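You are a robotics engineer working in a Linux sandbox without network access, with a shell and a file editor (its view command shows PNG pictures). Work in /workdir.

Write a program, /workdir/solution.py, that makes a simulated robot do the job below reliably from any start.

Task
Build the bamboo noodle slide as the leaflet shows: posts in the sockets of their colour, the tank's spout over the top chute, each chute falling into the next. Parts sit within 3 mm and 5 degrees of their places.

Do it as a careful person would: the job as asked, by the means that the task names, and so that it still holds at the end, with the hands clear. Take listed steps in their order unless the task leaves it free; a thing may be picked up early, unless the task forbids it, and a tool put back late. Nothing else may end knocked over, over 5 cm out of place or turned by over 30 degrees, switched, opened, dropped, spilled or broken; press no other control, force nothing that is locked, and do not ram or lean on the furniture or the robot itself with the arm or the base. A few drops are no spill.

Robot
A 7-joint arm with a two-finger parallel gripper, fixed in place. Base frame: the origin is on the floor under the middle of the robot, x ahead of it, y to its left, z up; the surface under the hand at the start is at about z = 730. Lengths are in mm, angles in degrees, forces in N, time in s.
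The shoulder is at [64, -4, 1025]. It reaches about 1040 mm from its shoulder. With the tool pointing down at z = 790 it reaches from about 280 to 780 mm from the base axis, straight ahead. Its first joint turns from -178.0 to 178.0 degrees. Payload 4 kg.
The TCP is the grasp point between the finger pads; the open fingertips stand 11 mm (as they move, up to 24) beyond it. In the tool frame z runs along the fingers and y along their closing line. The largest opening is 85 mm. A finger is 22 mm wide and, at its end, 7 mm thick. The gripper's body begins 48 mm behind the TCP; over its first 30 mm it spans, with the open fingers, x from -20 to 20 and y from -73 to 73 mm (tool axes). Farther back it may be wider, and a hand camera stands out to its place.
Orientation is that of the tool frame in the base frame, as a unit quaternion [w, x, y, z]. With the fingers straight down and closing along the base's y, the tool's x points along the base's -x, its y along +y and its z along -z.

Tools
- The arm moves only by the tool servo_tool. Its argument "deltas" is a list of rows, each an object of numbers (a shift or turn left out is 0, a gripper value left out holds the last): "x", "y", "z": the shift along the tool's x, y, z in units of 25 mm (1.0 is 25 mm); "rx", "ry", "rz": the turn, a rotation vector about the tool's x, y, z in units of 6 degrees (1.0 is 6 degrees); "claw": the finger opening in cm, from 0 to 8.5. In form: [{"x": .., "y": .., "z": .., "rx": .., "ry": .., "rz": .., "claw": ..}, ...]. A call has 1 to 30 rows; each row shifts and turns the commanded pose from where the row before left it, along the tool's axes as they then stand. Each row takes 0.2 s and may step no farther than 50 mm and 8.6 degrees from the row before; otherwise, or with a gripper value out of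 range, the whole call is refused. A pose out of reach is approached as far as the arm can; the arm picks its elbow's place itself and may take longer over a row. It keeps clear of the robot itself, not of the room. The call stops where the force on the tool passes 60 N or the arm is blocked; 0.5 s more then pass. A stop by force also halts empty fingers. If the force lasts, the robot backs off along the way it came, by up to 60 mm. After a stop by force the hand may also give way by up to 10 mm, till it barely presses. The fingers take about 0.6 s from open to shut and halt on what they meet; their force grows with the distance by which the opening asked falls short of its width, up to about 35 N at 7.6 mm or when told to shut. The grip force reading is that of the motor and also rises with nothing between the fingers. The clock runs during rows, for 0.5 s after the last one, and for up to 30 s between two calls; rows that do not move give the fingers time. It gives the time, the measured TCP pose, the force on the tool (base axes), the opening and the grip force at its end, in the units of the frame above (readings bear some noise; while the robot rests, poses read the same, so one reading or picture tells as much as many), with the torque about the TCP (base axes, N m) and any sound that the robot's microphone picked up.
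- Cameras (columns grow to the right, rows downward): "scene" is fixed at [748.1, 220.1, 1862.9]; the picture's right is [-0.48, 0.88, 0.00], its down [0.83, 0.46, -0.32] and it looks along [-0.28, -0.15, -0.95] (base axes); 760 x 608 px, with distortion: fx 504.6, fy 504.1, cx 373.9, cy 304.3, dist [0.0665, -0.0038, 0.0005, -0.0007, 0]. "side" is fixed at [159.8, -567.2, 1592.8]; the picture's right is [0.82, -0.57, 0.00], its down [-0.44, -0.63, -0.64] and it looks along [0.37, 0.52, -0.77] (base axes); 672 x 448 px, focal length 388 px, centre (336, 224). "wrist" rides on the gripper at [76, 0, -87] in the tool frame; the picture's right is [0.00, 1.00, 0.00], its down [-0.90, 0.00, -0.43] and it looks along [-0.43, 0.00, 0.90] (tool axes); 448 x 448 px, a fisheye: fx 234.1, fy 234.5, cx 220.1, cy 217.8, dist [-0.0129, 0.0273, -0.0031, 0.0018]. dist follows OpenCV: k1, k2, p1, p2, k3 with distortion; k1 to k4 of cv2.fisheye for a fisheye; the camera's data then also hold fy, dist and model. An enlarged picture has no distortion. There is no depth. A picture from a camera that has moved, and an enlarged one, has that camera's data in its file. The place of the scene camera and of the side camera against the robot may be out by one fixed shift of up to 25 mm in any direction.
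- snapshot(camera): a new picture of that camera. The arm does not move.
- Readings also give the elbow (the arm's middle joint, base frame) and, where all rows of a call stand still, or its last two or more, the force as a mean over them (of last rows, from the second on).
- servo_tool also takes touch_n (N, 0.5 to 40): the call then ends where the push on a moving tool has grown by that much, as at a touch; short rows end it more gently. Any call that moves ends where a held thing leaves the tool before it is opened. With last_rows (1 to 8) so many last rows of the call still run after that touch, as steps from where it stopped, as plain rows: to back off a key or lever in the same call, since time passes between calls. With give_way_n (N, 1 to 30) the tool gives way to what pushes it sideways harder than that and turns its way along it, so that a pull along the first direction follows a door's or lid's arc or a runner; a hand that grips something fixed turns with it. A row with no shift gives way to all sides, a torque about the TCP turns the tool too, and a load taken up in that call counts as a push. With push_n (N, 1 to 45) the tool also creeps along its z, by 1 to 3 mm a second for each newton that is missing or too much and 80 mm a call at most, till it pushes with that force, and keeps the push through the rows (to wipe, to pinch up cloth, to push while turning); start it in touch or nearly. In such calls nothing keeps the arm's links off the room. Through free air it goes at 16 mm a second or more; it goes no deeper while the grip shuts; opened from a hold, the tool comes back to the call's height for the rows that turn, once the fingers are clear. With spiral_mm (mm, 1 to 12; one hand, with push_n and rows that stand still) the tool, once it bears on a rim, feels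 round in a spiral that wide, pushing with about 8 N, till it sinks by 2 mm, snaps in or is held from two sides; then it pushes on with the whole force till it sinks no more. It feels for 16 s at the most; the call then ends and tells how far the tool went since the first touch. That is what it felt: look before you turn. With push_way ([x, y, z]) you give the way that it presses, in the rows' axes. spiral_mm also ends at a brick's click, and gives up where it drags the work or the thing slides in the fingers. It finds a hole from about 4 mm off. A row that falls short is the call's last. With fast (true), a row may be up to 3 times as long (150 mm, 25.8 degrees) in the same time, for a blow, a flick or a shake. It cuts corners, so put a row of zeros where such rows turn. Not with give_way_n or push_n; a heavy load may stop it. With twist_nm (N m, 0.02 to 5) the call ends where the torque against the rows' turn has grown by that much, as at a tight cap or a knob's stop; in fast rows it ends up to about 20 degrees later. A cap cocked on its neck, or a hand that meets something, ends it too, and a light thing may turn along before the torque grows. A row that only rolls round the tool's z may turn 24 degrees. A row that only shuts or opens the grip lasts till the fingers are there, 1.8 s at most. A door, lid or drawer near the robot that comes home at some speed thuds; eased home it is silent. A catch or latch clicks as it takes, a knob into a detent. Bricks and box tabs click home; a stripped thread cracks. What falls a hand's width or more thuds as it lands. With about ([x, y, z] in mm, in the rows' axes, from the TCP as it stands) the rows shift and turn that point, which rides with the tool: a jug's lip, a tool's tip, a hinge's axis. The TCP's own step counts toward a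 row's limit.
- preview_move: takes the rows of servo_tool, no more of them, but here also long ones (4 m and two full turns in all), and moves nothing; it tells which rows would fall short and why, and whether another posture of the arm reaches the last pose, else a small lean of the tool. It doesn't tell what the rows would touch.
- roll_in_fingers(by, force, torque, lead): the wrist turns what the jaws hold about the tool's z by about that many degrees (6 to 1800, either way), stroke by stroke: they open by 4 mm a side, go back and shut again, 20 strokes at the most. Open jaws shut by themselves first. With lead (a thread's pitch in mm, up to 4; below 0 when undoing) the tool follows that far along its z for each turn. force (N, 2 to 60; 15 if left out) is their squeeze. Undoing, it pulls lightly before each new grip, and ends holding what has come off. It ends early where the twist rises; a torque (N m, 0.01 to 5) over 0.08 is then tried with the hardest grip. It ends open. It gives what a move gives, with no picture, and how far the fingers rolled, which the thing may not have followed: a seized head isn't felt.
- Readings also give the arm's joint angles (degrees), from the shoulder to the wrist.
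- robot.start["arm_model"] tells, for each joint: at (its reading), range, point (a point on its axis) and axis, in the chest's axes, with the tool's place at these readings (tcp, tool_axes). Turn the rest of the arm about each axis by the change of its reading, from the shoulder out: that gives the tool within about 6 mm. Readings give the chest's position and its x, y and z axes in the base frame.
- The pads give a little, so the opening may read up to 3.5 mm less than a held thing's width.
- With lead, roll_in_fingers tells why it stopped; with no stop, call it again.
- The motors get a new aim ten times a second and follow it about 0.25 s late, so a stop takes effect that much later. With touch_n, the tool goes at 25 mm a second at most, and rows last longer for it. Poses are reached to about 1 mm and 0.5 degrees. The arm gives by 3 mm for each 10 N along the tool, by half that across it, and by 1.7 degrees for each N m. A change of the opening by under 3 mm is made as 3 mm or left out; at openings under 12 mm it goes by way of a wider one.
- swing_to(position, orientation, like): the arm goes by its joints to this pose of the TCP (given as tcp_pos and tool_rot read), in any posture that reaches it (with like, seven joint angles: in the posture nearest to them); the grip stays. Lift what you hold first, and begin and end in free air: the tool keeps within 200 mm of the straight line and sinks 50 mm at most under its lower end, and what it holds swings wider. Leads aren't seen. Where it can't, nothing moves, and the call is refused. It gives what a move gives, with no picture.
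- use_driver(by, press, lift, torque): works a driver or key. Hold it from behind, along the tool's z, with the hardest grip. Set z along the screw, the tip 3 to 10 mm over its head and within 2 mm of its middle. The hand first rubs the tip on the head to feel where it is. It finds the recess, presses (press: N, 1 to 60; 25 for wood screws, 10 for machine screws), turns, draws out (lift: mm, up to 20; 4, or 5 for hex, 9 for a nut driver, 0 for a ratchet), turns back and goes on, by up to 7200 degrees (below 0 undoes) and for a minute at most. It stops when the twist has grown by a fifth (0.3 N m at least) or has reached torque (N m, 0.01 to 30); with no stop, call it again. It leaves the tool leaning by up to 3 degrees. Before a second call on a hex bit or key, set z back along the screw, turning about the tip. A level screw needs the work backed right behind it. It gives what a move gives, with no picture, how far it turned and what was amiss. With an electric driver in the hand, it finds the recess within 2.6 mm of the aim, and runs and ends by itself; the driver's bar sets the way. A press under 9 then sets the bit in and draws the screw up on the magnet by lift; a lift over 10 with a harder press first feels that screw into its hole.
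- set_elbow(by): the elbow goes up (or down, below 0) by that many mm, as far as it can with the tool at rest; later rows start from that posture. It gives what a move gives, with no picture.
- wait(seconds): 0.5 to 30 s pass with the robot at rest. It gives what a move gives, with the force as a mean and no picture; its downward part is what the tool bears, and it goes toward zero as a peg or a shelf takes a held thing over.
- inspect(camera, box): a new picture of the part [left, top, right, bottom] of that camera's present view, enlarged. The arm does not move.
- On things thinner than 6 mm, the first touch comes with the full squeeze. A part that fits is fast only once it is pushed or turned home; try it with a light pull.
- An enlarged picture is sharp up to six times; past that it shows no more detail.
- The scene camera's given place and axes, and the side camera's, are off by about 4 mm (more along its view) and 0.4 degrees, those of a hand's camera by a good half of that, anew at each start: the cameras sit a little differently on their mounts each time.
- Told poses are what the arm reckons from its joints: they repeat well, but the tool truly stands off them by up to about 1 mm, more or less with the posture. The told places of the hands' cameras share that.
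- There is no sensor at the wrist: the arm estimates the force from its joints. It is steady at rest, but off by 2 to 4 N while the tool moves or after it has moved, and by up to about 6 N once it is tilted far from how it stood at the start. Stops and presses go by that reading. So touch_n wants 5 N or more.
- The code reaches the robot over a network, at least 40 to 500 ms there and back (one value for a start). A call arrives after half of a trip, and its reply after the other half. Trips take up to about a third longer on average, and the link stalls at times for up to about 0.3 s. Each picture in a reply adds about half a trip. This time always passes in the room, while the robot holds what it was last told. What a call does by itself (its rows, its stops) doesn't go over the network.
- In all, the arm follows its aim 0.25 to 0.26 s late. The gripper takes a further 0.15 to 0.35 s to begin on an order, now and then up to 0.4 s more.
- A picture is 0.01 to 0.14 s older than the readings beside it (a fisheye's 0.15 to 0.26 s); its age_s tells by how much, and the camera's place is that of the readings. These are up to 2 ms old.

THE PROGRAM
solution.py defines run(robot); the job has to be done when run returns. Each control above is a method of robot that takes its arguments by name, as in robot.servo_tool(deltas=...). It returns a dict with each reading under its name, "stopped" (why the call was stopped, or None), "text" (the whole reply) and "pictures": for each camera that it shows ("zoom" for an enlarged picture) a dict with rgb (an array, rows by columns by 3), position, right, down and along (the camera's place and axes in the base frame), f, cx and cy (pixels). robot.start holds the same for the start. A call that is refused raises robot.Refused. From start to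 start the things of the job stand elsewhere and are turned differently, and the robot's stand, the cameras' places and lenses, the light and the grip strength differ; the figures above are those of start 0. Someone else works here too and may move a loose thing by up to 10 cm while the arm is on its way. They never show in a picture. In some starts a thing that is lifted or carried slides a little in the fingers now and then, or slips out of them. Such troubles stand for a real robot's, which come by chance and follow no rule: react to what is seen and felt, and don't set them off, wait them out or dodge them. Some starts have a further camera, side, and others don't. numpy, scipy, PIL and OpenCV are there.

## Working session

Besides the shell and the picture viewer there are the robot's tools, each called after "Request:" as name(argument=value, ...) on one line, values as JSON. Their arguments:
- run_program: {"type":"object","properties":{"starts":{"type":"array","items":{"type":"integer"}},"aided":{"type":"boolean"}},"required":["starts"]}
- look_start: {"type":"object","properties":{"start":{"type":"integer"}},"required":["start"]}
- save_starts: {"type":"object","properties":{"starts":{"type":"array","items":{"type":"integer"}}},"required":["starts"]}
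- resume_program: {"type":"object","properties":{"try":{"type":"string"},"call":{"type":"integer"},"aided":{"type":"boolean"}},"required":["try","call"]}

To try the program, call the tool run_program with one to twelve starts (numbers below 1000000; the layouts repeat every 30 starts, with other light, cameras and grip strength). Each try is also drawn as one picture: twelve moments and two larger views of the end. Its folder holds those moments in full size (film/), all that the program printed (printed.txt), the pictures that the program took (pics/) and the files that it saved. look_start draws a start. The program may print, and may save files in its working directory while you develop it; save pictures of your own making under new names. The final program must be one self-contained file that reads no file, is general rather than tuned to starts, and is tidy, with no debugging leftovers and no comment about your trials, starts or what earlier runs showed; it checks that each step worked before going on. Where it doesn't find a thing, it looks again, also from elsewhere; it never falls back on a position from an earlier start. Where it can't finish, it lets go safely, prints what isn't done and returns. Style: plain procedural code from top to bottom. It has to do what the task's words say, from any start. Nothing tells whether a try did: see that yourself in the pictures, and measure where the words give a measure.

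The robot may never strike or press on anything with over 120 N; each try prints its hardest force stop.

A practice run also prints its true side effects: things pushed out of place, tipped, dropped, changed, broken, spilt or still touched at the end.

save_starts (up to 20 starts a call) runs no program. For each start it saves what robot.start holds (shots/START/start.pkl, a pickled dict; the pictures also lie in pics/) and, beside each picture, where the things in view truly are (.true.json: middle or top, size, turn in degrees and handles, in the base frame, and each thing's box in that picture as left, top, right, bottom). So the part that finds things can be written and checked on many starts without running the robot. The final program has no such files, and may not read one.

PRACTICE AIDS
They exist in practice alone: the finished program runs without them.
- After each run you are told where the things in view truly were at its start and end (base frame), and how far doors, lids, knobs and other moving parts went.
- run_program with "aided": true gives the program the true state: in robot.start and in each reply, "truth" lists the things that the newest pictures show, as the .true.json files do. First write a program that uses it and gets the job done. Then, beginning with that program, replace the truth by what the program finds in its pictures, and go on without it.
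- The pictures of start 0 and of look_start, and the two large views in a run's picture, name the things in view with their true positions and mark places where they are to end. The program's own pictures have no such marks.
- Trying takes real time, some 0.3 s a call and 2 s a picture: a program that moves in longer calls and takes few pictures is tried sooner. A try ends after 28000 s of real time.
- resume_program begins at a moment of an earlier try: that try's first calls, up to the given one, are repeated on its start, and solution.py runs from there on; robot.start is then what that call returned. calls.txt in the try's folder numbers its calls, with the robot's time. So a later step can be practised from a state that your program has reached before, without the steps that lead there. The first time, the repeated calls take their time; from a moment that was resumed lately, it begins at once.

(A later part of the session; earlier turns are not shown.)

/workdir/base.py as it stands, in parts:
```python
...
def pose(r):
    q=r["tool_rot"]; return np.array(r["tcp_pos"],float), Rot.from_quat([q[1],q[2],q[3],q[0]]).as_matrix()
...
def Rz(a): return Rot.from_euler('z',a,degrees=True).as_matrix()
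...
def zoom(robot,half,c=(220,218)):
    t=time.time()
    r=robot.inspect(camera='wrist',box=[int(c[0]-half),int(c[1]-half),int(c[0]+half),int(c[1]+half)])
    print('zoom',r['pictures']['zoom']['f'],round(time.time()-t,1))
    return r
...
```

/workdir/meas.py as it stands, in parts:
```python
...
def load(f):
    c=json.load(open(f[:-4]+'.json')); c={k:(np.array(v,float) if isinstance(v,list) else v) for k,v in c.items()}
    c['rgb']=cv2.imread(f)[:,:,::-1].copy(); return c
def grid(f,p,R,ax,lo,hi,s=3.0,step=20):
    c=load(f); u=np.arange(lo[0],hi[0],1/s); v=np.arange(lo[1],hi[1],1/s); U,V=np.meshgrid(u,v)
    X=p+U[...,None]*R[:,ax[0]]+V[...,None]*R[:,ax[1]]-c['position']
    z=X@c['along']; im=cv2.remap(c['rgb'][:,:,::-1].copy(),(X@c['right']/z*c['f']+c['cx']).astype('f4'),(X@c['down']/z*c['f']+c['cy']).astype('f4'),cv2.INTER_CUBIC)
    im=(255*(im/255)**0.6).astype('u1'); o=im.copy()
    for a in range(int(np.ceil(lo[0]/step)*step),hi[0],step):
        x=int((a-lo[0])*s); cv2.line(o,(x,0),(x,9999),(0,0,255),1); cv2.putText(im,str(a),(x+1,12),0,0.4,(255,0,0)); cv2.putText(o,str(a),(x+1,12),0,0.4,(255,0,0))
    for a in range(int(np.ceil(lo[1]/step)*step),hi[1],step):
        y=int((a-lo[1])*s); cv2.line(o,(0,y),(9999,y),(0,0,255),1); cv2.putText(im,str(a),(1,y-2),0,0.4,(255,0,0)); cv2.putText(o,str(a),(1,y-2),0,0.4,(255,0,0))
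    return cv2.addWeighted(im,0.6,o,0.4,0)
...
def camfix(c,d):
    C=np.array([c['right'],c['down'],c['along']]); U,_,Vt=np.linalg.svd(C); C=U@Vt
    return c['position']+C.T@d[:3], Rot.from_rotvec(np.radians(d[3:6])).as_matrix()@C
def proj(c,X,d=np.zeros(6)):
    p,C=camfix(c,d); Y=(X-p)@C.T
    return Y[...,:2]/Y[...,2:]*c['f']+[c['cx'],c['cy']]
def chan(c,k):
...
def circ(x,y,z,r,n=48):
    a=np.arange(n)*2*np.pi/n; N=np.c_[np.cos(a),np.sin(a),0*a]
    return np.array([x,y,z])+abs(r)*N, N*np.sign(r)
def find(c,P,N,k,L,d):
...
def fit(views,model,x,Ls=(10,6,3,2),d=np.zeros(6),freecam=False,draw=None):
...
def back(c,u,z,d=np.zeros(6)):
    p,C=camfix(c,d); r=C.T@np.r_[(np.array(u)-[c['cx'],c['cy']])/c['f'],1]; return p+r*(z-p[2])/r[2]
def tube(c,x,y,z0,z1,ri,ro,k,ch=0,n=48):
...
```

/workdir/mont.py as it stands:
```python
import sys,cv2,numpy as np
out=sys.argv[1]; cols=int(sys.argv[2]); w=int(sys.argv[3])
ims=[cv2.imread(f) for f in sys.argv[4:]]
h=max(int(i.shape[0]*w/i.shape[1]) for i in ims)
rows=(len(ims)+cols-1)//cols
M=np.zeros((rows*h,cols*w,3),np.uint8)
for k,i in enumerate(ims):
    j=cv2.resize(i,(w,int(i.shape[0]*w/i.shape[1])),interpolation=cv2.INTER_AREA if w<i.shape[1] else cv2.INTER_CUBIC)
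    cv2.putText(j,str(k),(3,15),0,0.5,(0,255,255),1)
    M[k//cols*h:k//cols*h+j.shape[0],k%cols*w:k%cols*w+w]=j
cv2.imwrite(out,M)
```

View /workdir/pics/m1.png

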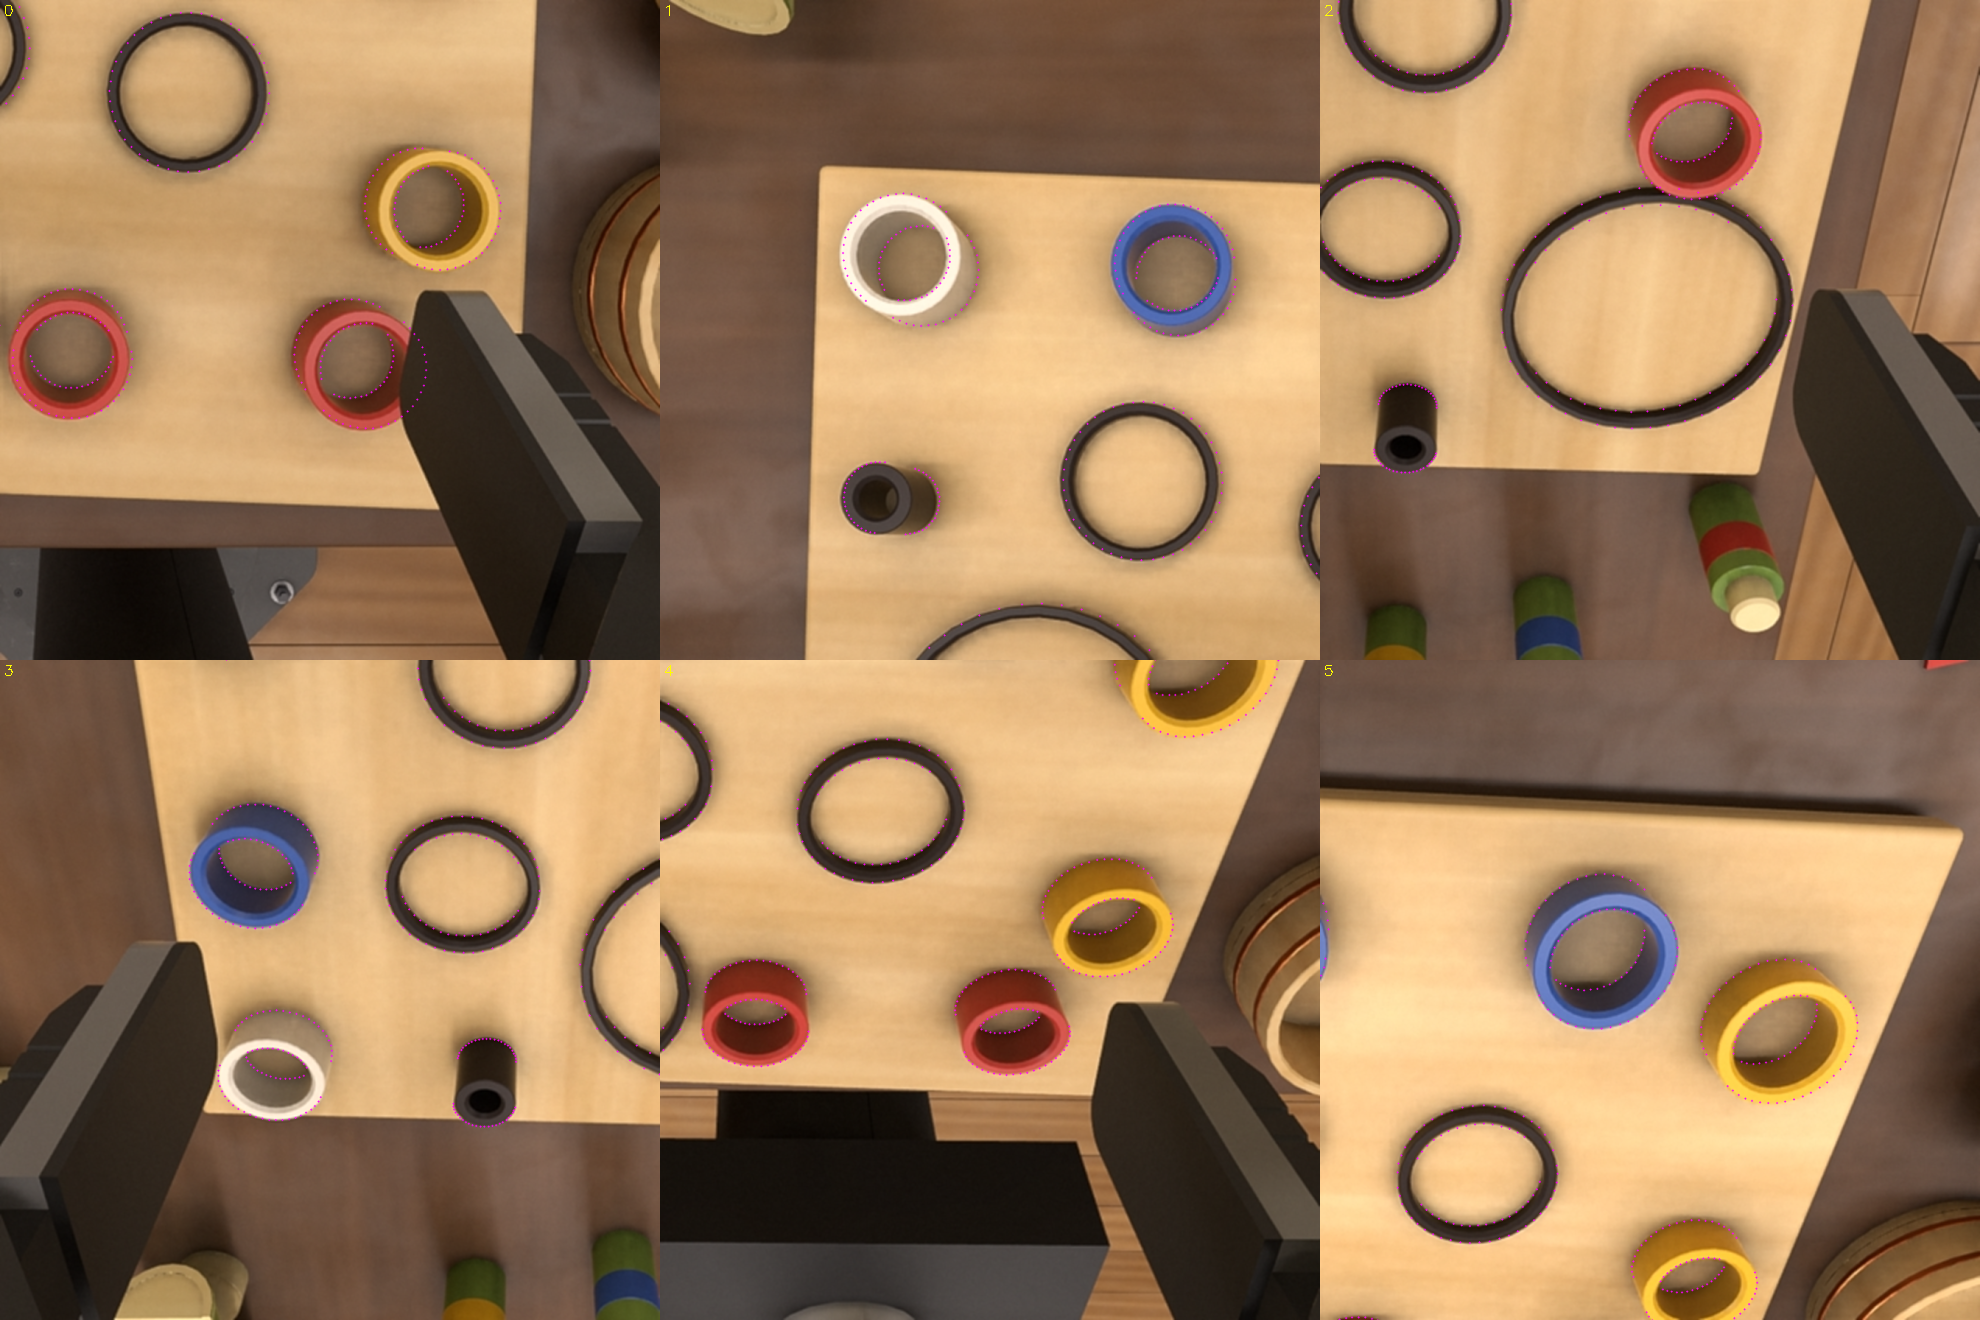

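```bash
cd /workdir; cat > m2.py <<'E'
from meas import *
np.set_printoptions(precision=2,suppress=True,linewidth=200)
V=[load(f) for f in sorted(glob.glob('runs/009_start0/pics/*zoom.png'))[:16]+sorted(glob.glob('runs/004_start0/pics/*zoom.png'))[1:5]]
for c in V: print(c['position'],c['along']*100,c['f'],c['cx'],c['cy'])
B=np.array([432,54.]);Rb=Rz(-91.5)[:2,:2]
xy=np.array([(-129,98),(-34.5,98),(65.5,98),(125.5,75),(125.5,-25),(102.5,-80),(2.5,-80),(-78.5,-75),(-44.5,25),(40.5,12),(-129.5,15)],float)
K=['b','blue','blue','yel','yel','red','red']
W=xy@Rb.T+B
def model(x,c):
    W=x[:22].reshape(-1,2); z0,z1,ri,ro,z2,ci,co,ti,to,z3,fo=x[22:33]; o=[]
    for i in range(11):
        if i<7: t=tube(c,*W[i],z0,z1,ri,ro,K[i],1.5,n=32)
        elif i==7: t=tube(c,*W[i],z0,z2,ti,to,'dark')
        elif i<10: t=tube(c,*W[i],z0,z2,ci,co,'dark',n=32)
        else: t=tube(c,*W[i],z0,z3,0,fo,'dark',n=32)
        for j,e in enumerate(t):
            P,N,k=e[:3]
            if len(e)>3:
                m=c.setdefault(('m',i,j),e[3]); P,N=P[m],N[m]
            if len(P): o.append((P,N,k))
    return o
x=np.r_[W.ravel(),750,767,15.3,20.2,754,23.4,28,50.2,55,774,12,np.tile([-4,-3,-1.5,0,-0.3,0.9],5),0,0]
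x0=x.copy()
D=lambda x,i:x[33+6*(i//4):39+6*(i//4)]
for L in (8,6,4,3,2):
    obs=[]
    for i,c in enumerate(V):
        M=model(x,c); obs.append([find(c,P,N,k,L,D(x,i)) for P,N,k in M])
    def res(x):
        out=[]
        for i,(c,o) in enumerate(zip(V,obs)):
            M=model(x,c); P=np.vstack([m[0] for m in M]); u,m,ok=[np.concatenate([a[j] for a in o]) for j in range(3)]
            out.append(((proj(c,P[ok],D(x,i))-u[ok]+x[-2:])*m[ok]).sum(1))
        dd=x[33:63].reshape(5,6); dd=(dd-dd.mean(0))/[1,1,1,0.1,0.1,0.1]
        W=x[:22].reshape(-1,2)
        return np.concatenate(out+[(x-x0)*0.02,dd.ravel()*0.7])
    r=least_squares(res,x,loss='soft_l1' if L>4 else 'cauchy',f_scale=max(0.4,L/8),max_nfev=8); x=r.x
    print(L,np.median(abs(r.fun)))
W=x[:22].reshape(-1,2); print(x[22:33]); print(x[33:63].reshape(5,6),x[-2:])
a=np.degrees(np.arctan2(*(W[2]-W[0])[::-1])); print(a); print((W-B)@Rz(a)[:2,:2])
E
time python3 m2.py
```

```text
[ 433.9   53.8 1079.1] [ -1.28  -0.13 -99.99] 624.0 46.7 80.5
[ 433.9   53.8 1079.1] [ -1.29  -0.13 -99.99] 620.6 407.7 80.7
[ 433.9   53.8 1079.1] [ -1.29  -0.13 -99.99] 621.6 46.5 375.3
[ 433.9   53.8 1079.1] [ -1.29  -0.13 -99.99] 618.3 407.8 375.3
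[ 431.4  -87.2 1047.2] [ -0.1   42.97 -90.29] 616.4 62.0 406.9
[ 431.4  -87.2 1047.2] [ -0.1   42.97 -90.29] 641.7 90.3 76.6
[ 431.4  -87.2 1047.2] [ -0.1   42.97 -90.29] 613.6 392.4 406.7
[ 431.4  -87.2 1047.2] [ -0.1   42.97 -90.29] 639.3 361.2 73.5
[ 431.9  195.5 1047.4] [ -0.28 -43.29 -90.14] 640.2 361.1 76.7
[ 431.9  195.5 1047.4] [ -0.28 -43.29 -90.14] 614.5 389.2 406.7
[ 431.9  195.4 1047.4] [ -0.29 -43.29 -90.14] 640.8 86.9 76.6
[ 431.9  195.5 1047.4] [ -0.29 -43.29 -90.14] 614.5 62.1 409.7
[ 622.5   54.4 1019.3] [-57.83   0.01 -81.58] 641.7 61.9 112.4
[ 622.5   54.4 1019.3] [-57.83   0.01 -81.58] 639.7 389.4 112.4
[ 622.5   54.4 1019.3] [-57.83   0.01 -81.58] 613.6 22.8 358.6
[ 622.5   54.4 1019.3] [-57.83   0.01 -81.58] 613.6 425.4 358.8
[ 433.4   54.  1144.6] [  -0.6     0.23 -100.  ] 826.3 429.1 419.7
[ 433.4   54.  1144.6] [  -0.6     0.23 -100.  ] 827.1 19.0 419.9
[ 433.4   54.  1144.6] [  -0.59    0.23 -100.  ] 821.2 429.2 10.2
[ 433.4   54.  1144.6] [  -0.59    0.23 -100.  ] 822.0 18.9 10.2
8 0.3201446282368625
6 0.25441627689867097
4 0.21504634452038052
3 0.20482985750354366
2 0.203361212321814
[749.51 769.12  17.41  22.98 754.87  26.55  31.72  57.07  62.24 775.55  13.57]
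[[ -1.43  -3.46 -41.73   0.05   0.09   0.04]
 [ -2.17  -3.57 -42.28   0.14  -0.01   0.05]
 [ -1.94  -3.63 -42.56  -0.11   0.18   0.18]
 [ -2.66  -3.5  -42.49   0.02   0.12   0.21]
 [ -2.    -3.32 -50.52   0.05   0.11   0.09]] [-0.39 -0.04]
-92.13102657640555
[[-144.4   110.66]
 [ -40.05  110.68]
 [  73.56  110.66]
 [ 141.72   84.66]
 [ 141.66  -28.91]
 [ 115.44  -91.26]
 [   1.98  -91.27]
 [ -89.86  -85.55]
 [ -51.34   27.89]
 [  45.12   13.1 ]
 [-147.75   16.52]]
real	0m23.300s
user	0m25.210s
sys	0m0.248s
```

```bash
cd /workdir; cat > m3.py <<'E'
from meas import *
np.set_printoptions(precision=2,suppress=True,linewidth=200)
V=[load(f) for f in sorted(glob.glob('runs/009_start0/pics/*zoom.png'))[:16]+sorted(glob.glob('runs/004_start0/pics/*zoom.png'))[1:5]]
xy=np.array([(-127,98),(-35,98),(65,98),(125,75),(125,-25),(102,-80),(2,-80),(-79,-75),(-45,25),(40,12),(-130,15)],float)
K=['b','blue','blue','yel','yel','red','red']
def model(x,c):
    W=xy@Rz(x[2])[:2,:2].T+x[:2]; z0,z1,ri,ro,z2,ci,co,ti,to,z3,fo=x[3:14]; o=[]
    for i in range(11):
        if i<7: t=tube(c,*W[i],z0,z1,ri,ro,K[i],1.5,n=32)
        elif i==7: t=tube(c,*W[i],z0,z2,ti,to,'dark')
        elif i<10: t=tube(c,*W[i],z0,z2,ci,co,'dark',n=32)
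        else: t=tube(c,*W[i],z0,z3,0,fo,'dark',n=32)
        for j,e in enumerate(t):
            P,N,k=e[:3]
            if len(e)>3:
                m=c.setdefault(('m',i,j),e[3]); P,N=P[m],N[m]
            if len(P): o.append((P,N,k))
    return o
x=np.r_[432,54,-92,750,767,15.3,20.2,754,23.4,28,50.2,55,774,12,np.tile([-2,-3.5,-1.5,0,0.1,0.1],5),0,0]
x0=x.copy()
D=lambda x,i:x[14+6*(i//4):20+6*(i//4)]
for L in (8,5,3,2):
    obs=[]
    for i,c in enumerate(V):
        M=model(x,c); obs.append([find(c,P,N,k,L,D(x,i)) for P,N,k in M])
    def res(x):
        out=[]
        for i,(c,o) in enumerate(zip(V,obs)):
            M=model(x,c); P=np.vstack([m[0] for m in M]); u,m,ok=[np.concatenate([a[j] for a in o]) for j in range(3)]
            out.append(((proj(c,P[ok],D(x,i))-u[ok]+x[-2:])*m[ok]).sum(1))
        dd=x[14:44].reshape(5,6); dd=(dd-dd.mean(0))/[1,1,1,0.1,0.1,0.1]
        return np.concatenate(out+[(x-x0)*0.02,dd.ravel()*0.7])
    r=least_squares(res,x,loss='soft_l1' if L>4 else 'cauchy',f_scale=max(0.4,L/8),max_nfev=8); x=r.x
    print(L,np.median(abs(r.fun)))
print(x[:14]); print(x[14:44].reshape(5,6),x[-2:])
E
time python3 m3.py
cat > m4.py <<'E'
from meas import *
np.set_printoptions(precision=2,suppress=True,linewidth=200)
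d=np.array([-1.9,-3.5,-2,0.04,0.1,0.1])
def gridd(f,p,R,ax,lo,hi,s,step):
    c=load(f); pp,C=camfix(c,d); c['position']=pp; c['right'],c['down'],c['along']=C
    import meas; l=meas.load; meas.load=lambda f:c; im=grid(f,np.array(p,float),R,ax,lo,hi,s,step); meas.load=l; return im
def side(f,X,lo,hi,s=6,step=10):
    c=load(f); v=np.array(X[:2])-c['position'][:2]; v/=np.linalg.norm(v)
    R=np.array([[v[1],-v[0],0],[0,0,-1],[v[0],v[1],0]]).T
    return gridd(f,[X[0],X[1],730],R,(0,1),lo,hi,s,step)
E
```

```text
8 0.34732374571119756
5 0.2519035607929224
3 0.21664560186532567
2 0.20998103995278522
[431.25  54.42 -92.19 749.29 766.66  15.33  20.23 754.    23.39  27.95  50.33  54.87 772.26  11.94]
[[-1.28 -3.45  2.58  0.09  0.15 -0.02]
 [-1.76 -3.27  2.06  0.12  0.   -0.  ]
 [-1.84 -3.37  1.73 -0.19  0.22  0.13]
 [-2.1  -3.25  2.2   0.02  0.2   0.17]
 [-1.6  -3.37  2.62  0.11  0.15  0.03]] [-0.63 -0.5 ]
real	0m20.016s
user	0m21.925s
sys	0m0.220s
```

```bash
cd /workdir; sed -i "s/+\[c\['cx'\],c\['cy'\]\]/+[c['cx']-0.5,c['cy']-0.5]/; s/(np.array(u)-\[c\['cx'\],c\['cy'\]\])/(np.array(u)+0.5-[c['cx'],c['cy']])/; s/c\['f'\]+c\['cx'\])/c['f']+c['cx']-0.5)/; s/c\['f'\]+c\['cy'\])/c['f']+c['cy']-0.5)/" meas.py; sed -i 's/d=np.array(\[-1.9,-3.5,-2,0.04,0.1,0.1\])/d=np.array([-1.7,-3.35,1.8,0.03,0.14,0.06])/' m4.py
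cat > m5.py <<'E'
from m4 import *
F=sorted(glob.glob('runs/010_start0/pics/*zoom.png')); G=sorted(glob.glob('runs/005_start0/pics/*zoom.png')); H=sorted(glob.glob('runs/009_start0/pics/*zoom.png'))
def circles(name,fs,X,spec):
    V=[load(f) for f in fs]
    def model(x,c):
        o=[]
        for i,(z,r,k,part) in enumerate(spec):
            P,N=circ(x[0],x[1],730+x[2+2*i],x[3+2*i],96)
            v=c['position'][:2]-x[:2]; f=(P[:,:2]-x[:2])@v/np.linalg.norm(v)/abs(x[3+2*i])
            m=c.setdefault(('m',i),{'all':f>-2,'near':f>0.2,'far':f<-0.1}[part]); o.append((P[m],N[m],k))
        return o
    x=fit(V,model,np.r_[X,np.ravel([s[:2] for s in spec])],Ls=(6,4,3,2),d=d,draw=name)
    print(name,x[:2],x[2:].reshape(-1,2).tolist().__repr__() if 0 else np.round(x[2:],1))
circles('tank',[F[8],F[13],G[3]],[321,-381],[(60,26,'b','all'),(60,-22.5,'green','all'),(0,26,'green','near')])
circles('lid',[F[9],F[14],G[4]],[343,-295],[(12,28,'lum','all'),(28,8.7,'dark','far'),(12,8.7,'dark','near')])
circles('tub',[F[10],F[15],G[5]],[368,-185],[(42,49,'lum','all'),(41,-45,'lum','all'),(4,-45,'dark','far')])
circles('sieve',[F[11],F[16],G[6]],[490,-199],[(32,52,'lum','all'),(32,-41.5,'lum','all'),(3,27,'b','far')])
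circles('cup',[F[12],F[17],G[7]],[492,-313],[(48,27,'blue','all'),(47,-24.5,'blue','all'),(0,22,'dark','near')])
circles('pm',[F[1],F[5]],[462,343],[(107,8,'b','all'),(95,14,'green','far'),(0,14,'green','near')])
circles('pl',[F[2],F[6]],[390,323],[(157,8,'b','all'),(145,14,'green','far'),(0,14,'green','near')])
ims=[side(F[4],[310,262],(-25,-75),(25,25)),side(F[5],[462,343],(-25,-125),(25,25)),side(F[6],[390,323],(-25,-175),(25,25),5),side(F[7],[373,422],(-25,-230),(25,25),4)]
h=max(i.shape[0] for i in ims)
cv2.imwrite('pics/m2.png',np.hstack([np.pad(i,((0,h-i.shape[0]),(0,0),(0,0))) for i in ims]))
E
python3 m5.py; python3 mont.py pics/m1.png 4 490 pics/{tank,lid,tub,sieve,cup,pm,pl}01.png pics/tub02.png
```

```text
n 637 med 0.52
tank [ 320.98 -381.76] [ 59.2  26.6  59.  -22.8   0.5  27. ]
n 556 med 0.44
lid [ 342.62 -295.19] [11.4 27.7 27.3  8.8 11.7  7.5]
n 623 med 0.36
tub [ 367.23 -185.53] [ 40.7  49.9  40.  -45.4   5.1 -45.3]
n 719 med 0.39
sieve [ 488.79 -199.14] [ 30.7  51.8  30.5 -42.    1.6  27.7]
n 614 med 0.52
cup [ 491.03 -313.49] [ 47.2  28.   47.4 -25.1  -1.5  22.2]
n 358 med 0.74
pm [462.23 343.11] [106.7   9.  100.9  12.4  -2.2  13.9]
n 351 med 0.48
pl [390.75 323.12] [156.4   8.6 155.    9.9  -0.2  14.6]
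```

View /workdir/pics/m1.png

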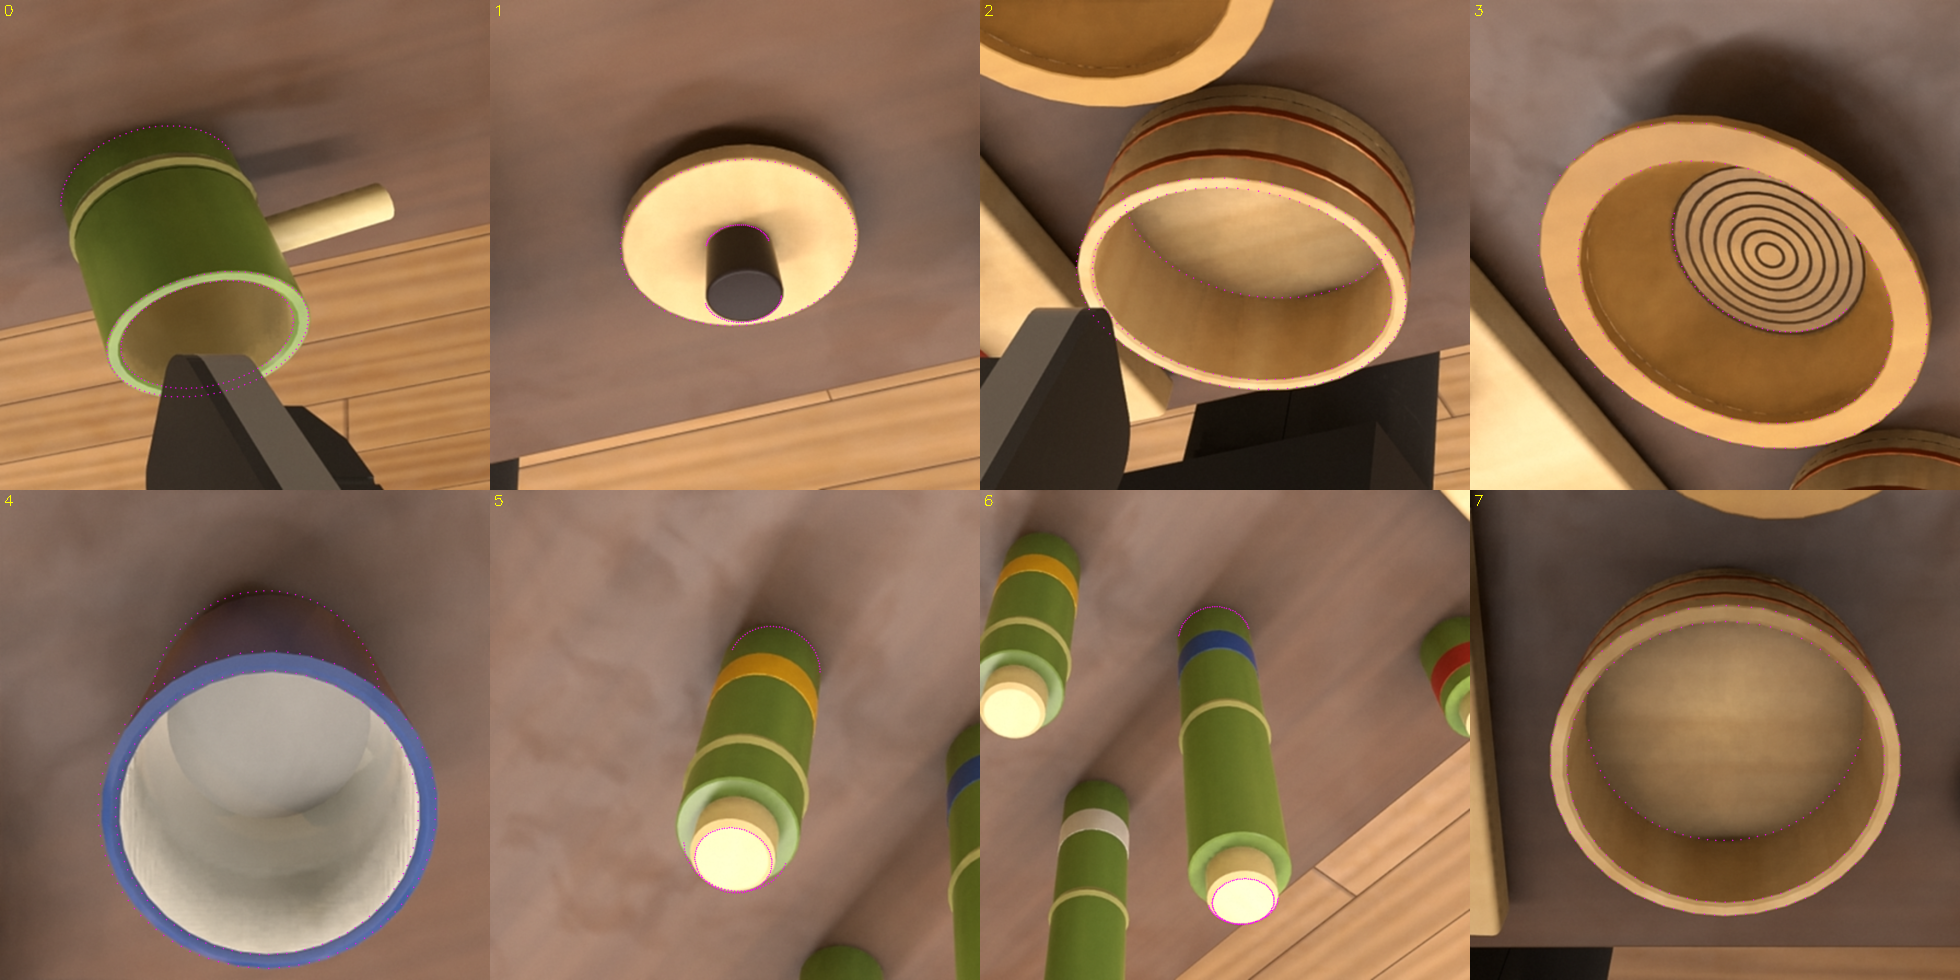

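View /workdir/pics/m2.png

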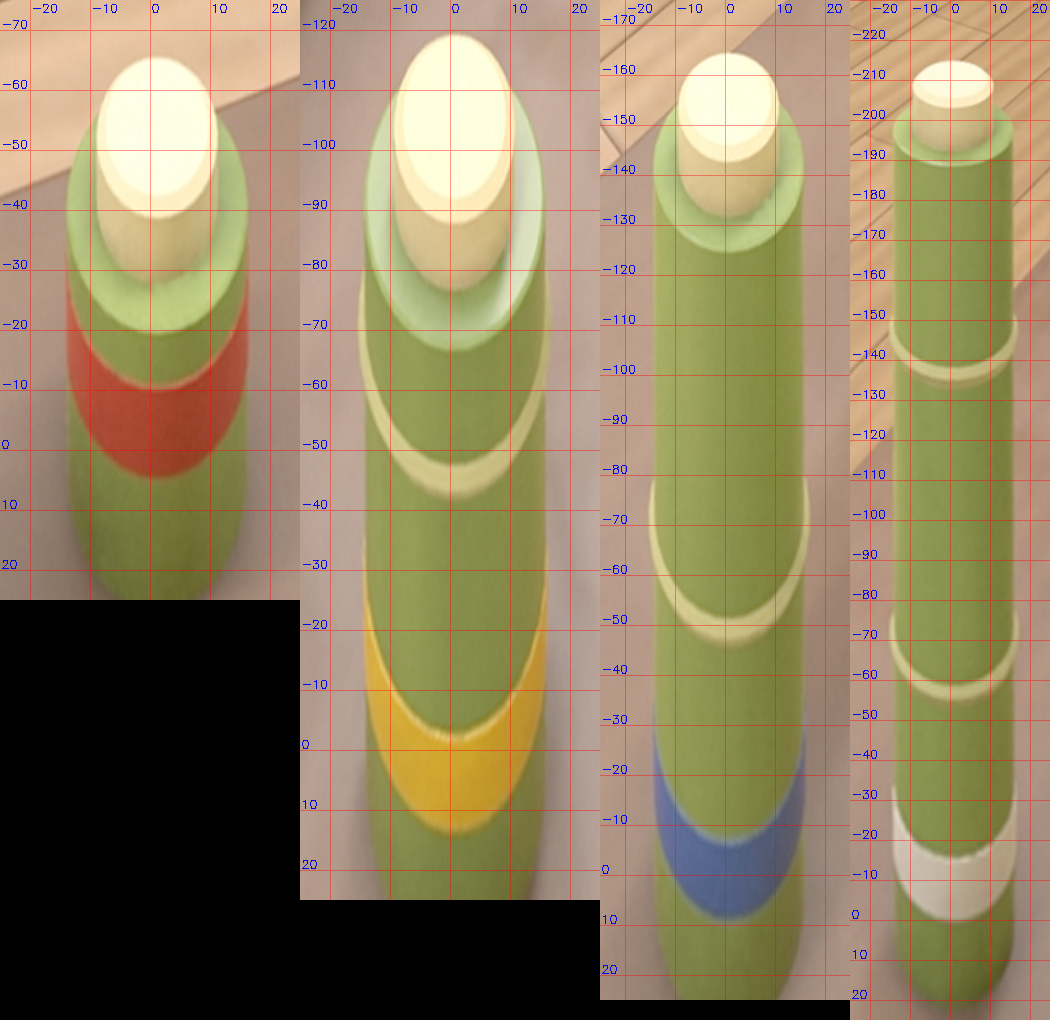

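```bash
cd /workdir; cat > m6.py <<'E'
from m4 import *
import m4
H=sorted(glob.glob('runs/009_start0/pics/*zoom.png'))
R=np.array([[0,1,0],[1,0,0],[0,0,1.]]).T
a=gridd(H[16],[640,-160,736],R,(0,1),(-110,-60),(110,50),4.5,10)
b=gridd(H[17],[640,-160,736],R,(0,1),(-110,-60),(110,50),4.5,10)
s=np.radians(6.5); Rc=np.array([[0,np.cos(s),-np.sin(s)],[1,0,0],[0,0,1]]).T
c=gridd(H[18],[592,389,775],Rc,(0,1),(-110,-35),(110,35),4.5,10)
e=gridd(H[19],[592,389,775],Rc,(0,1),(-110,-35),(110,35),4.5,10)
F=sorted(glob.glob('runs/007_start0/pics/*zoom.png'))
m4.d[:]=0
p,Q=pose({'tcp_pos':[336.0,-316.0,1223.3],'tool_rot':[0.404,0.864,-0.271,-0.128]})
f=gridd(F[2],p,Q,(0,2),(-125,-40),(95,50),4.5,10)
g=gridd(F[5],p,Q,(0,2),(-125,-40),(95,50),4.5,10)
cv2.imwrite('pics/m1.png',np.hstack([np.vstack([a,c,f]),np.vstack([b,e,g])]))
E
python3 m6.py
```

```text
(no output)
```

View /workdir/pics/m1.png

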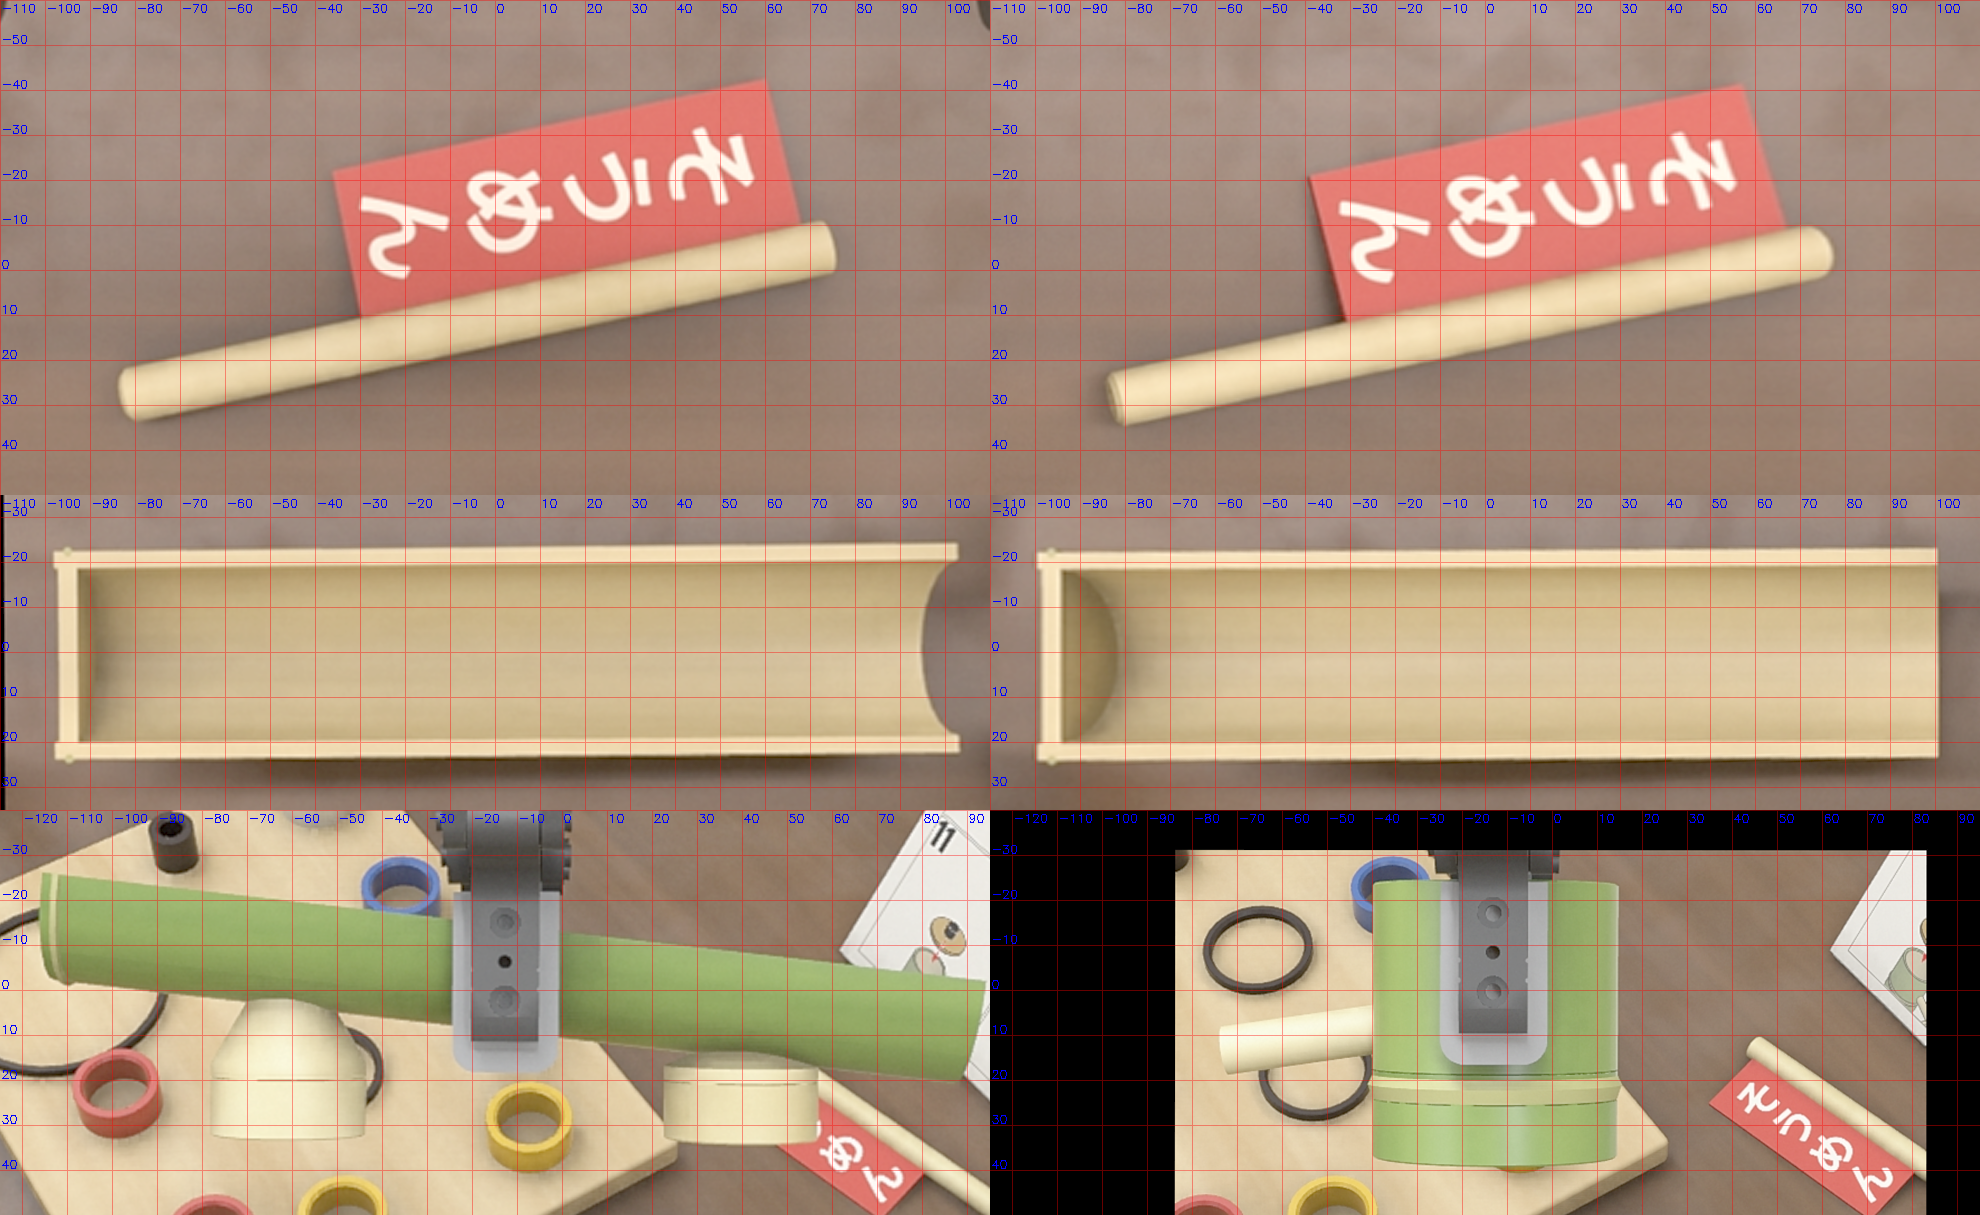

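```bash
cd /workdir; cat > m7.py <<'E'
import pickle,cv2,numpy as np
ims=[]
for s in range(20):
    d=pickle.load(open(f'shots/{s}/start.pkl','rb')); c=d['pictures']['side']
    y,x=np.meshgrid(np.arange(800,-750,-3.2),np.arange(1150,200,-3.2))
    X=np.dstack([x,y,0*x+730])-c['position']; z=X@c['along']
    im=cv2.remap(c['rgb'][:,:,::-1].copy(),(X@c['right']/z*c['f']+c['cx']).astype('f4'),(X@c['down']/z*c['f']+c['cy']).astype('f4'),cv2.INTER_LINEAR)
    cv2.putText(im,str(s),(3,15),0,0.5,(0,255,255),1)
    for a in (400,600,800,1000): cv2.line(im,(0,int((1150-a)/3.2)),(12,int((1150-a)/3.2)),(255,255,255))
    ims.append(im)
cv2.imwrite('pics/m1.png',np.vstack([np.hstack(ims[i:i+4]) for i in range(0,20,4)]))
E
python3 m7.py
```

```text
(no output)
```

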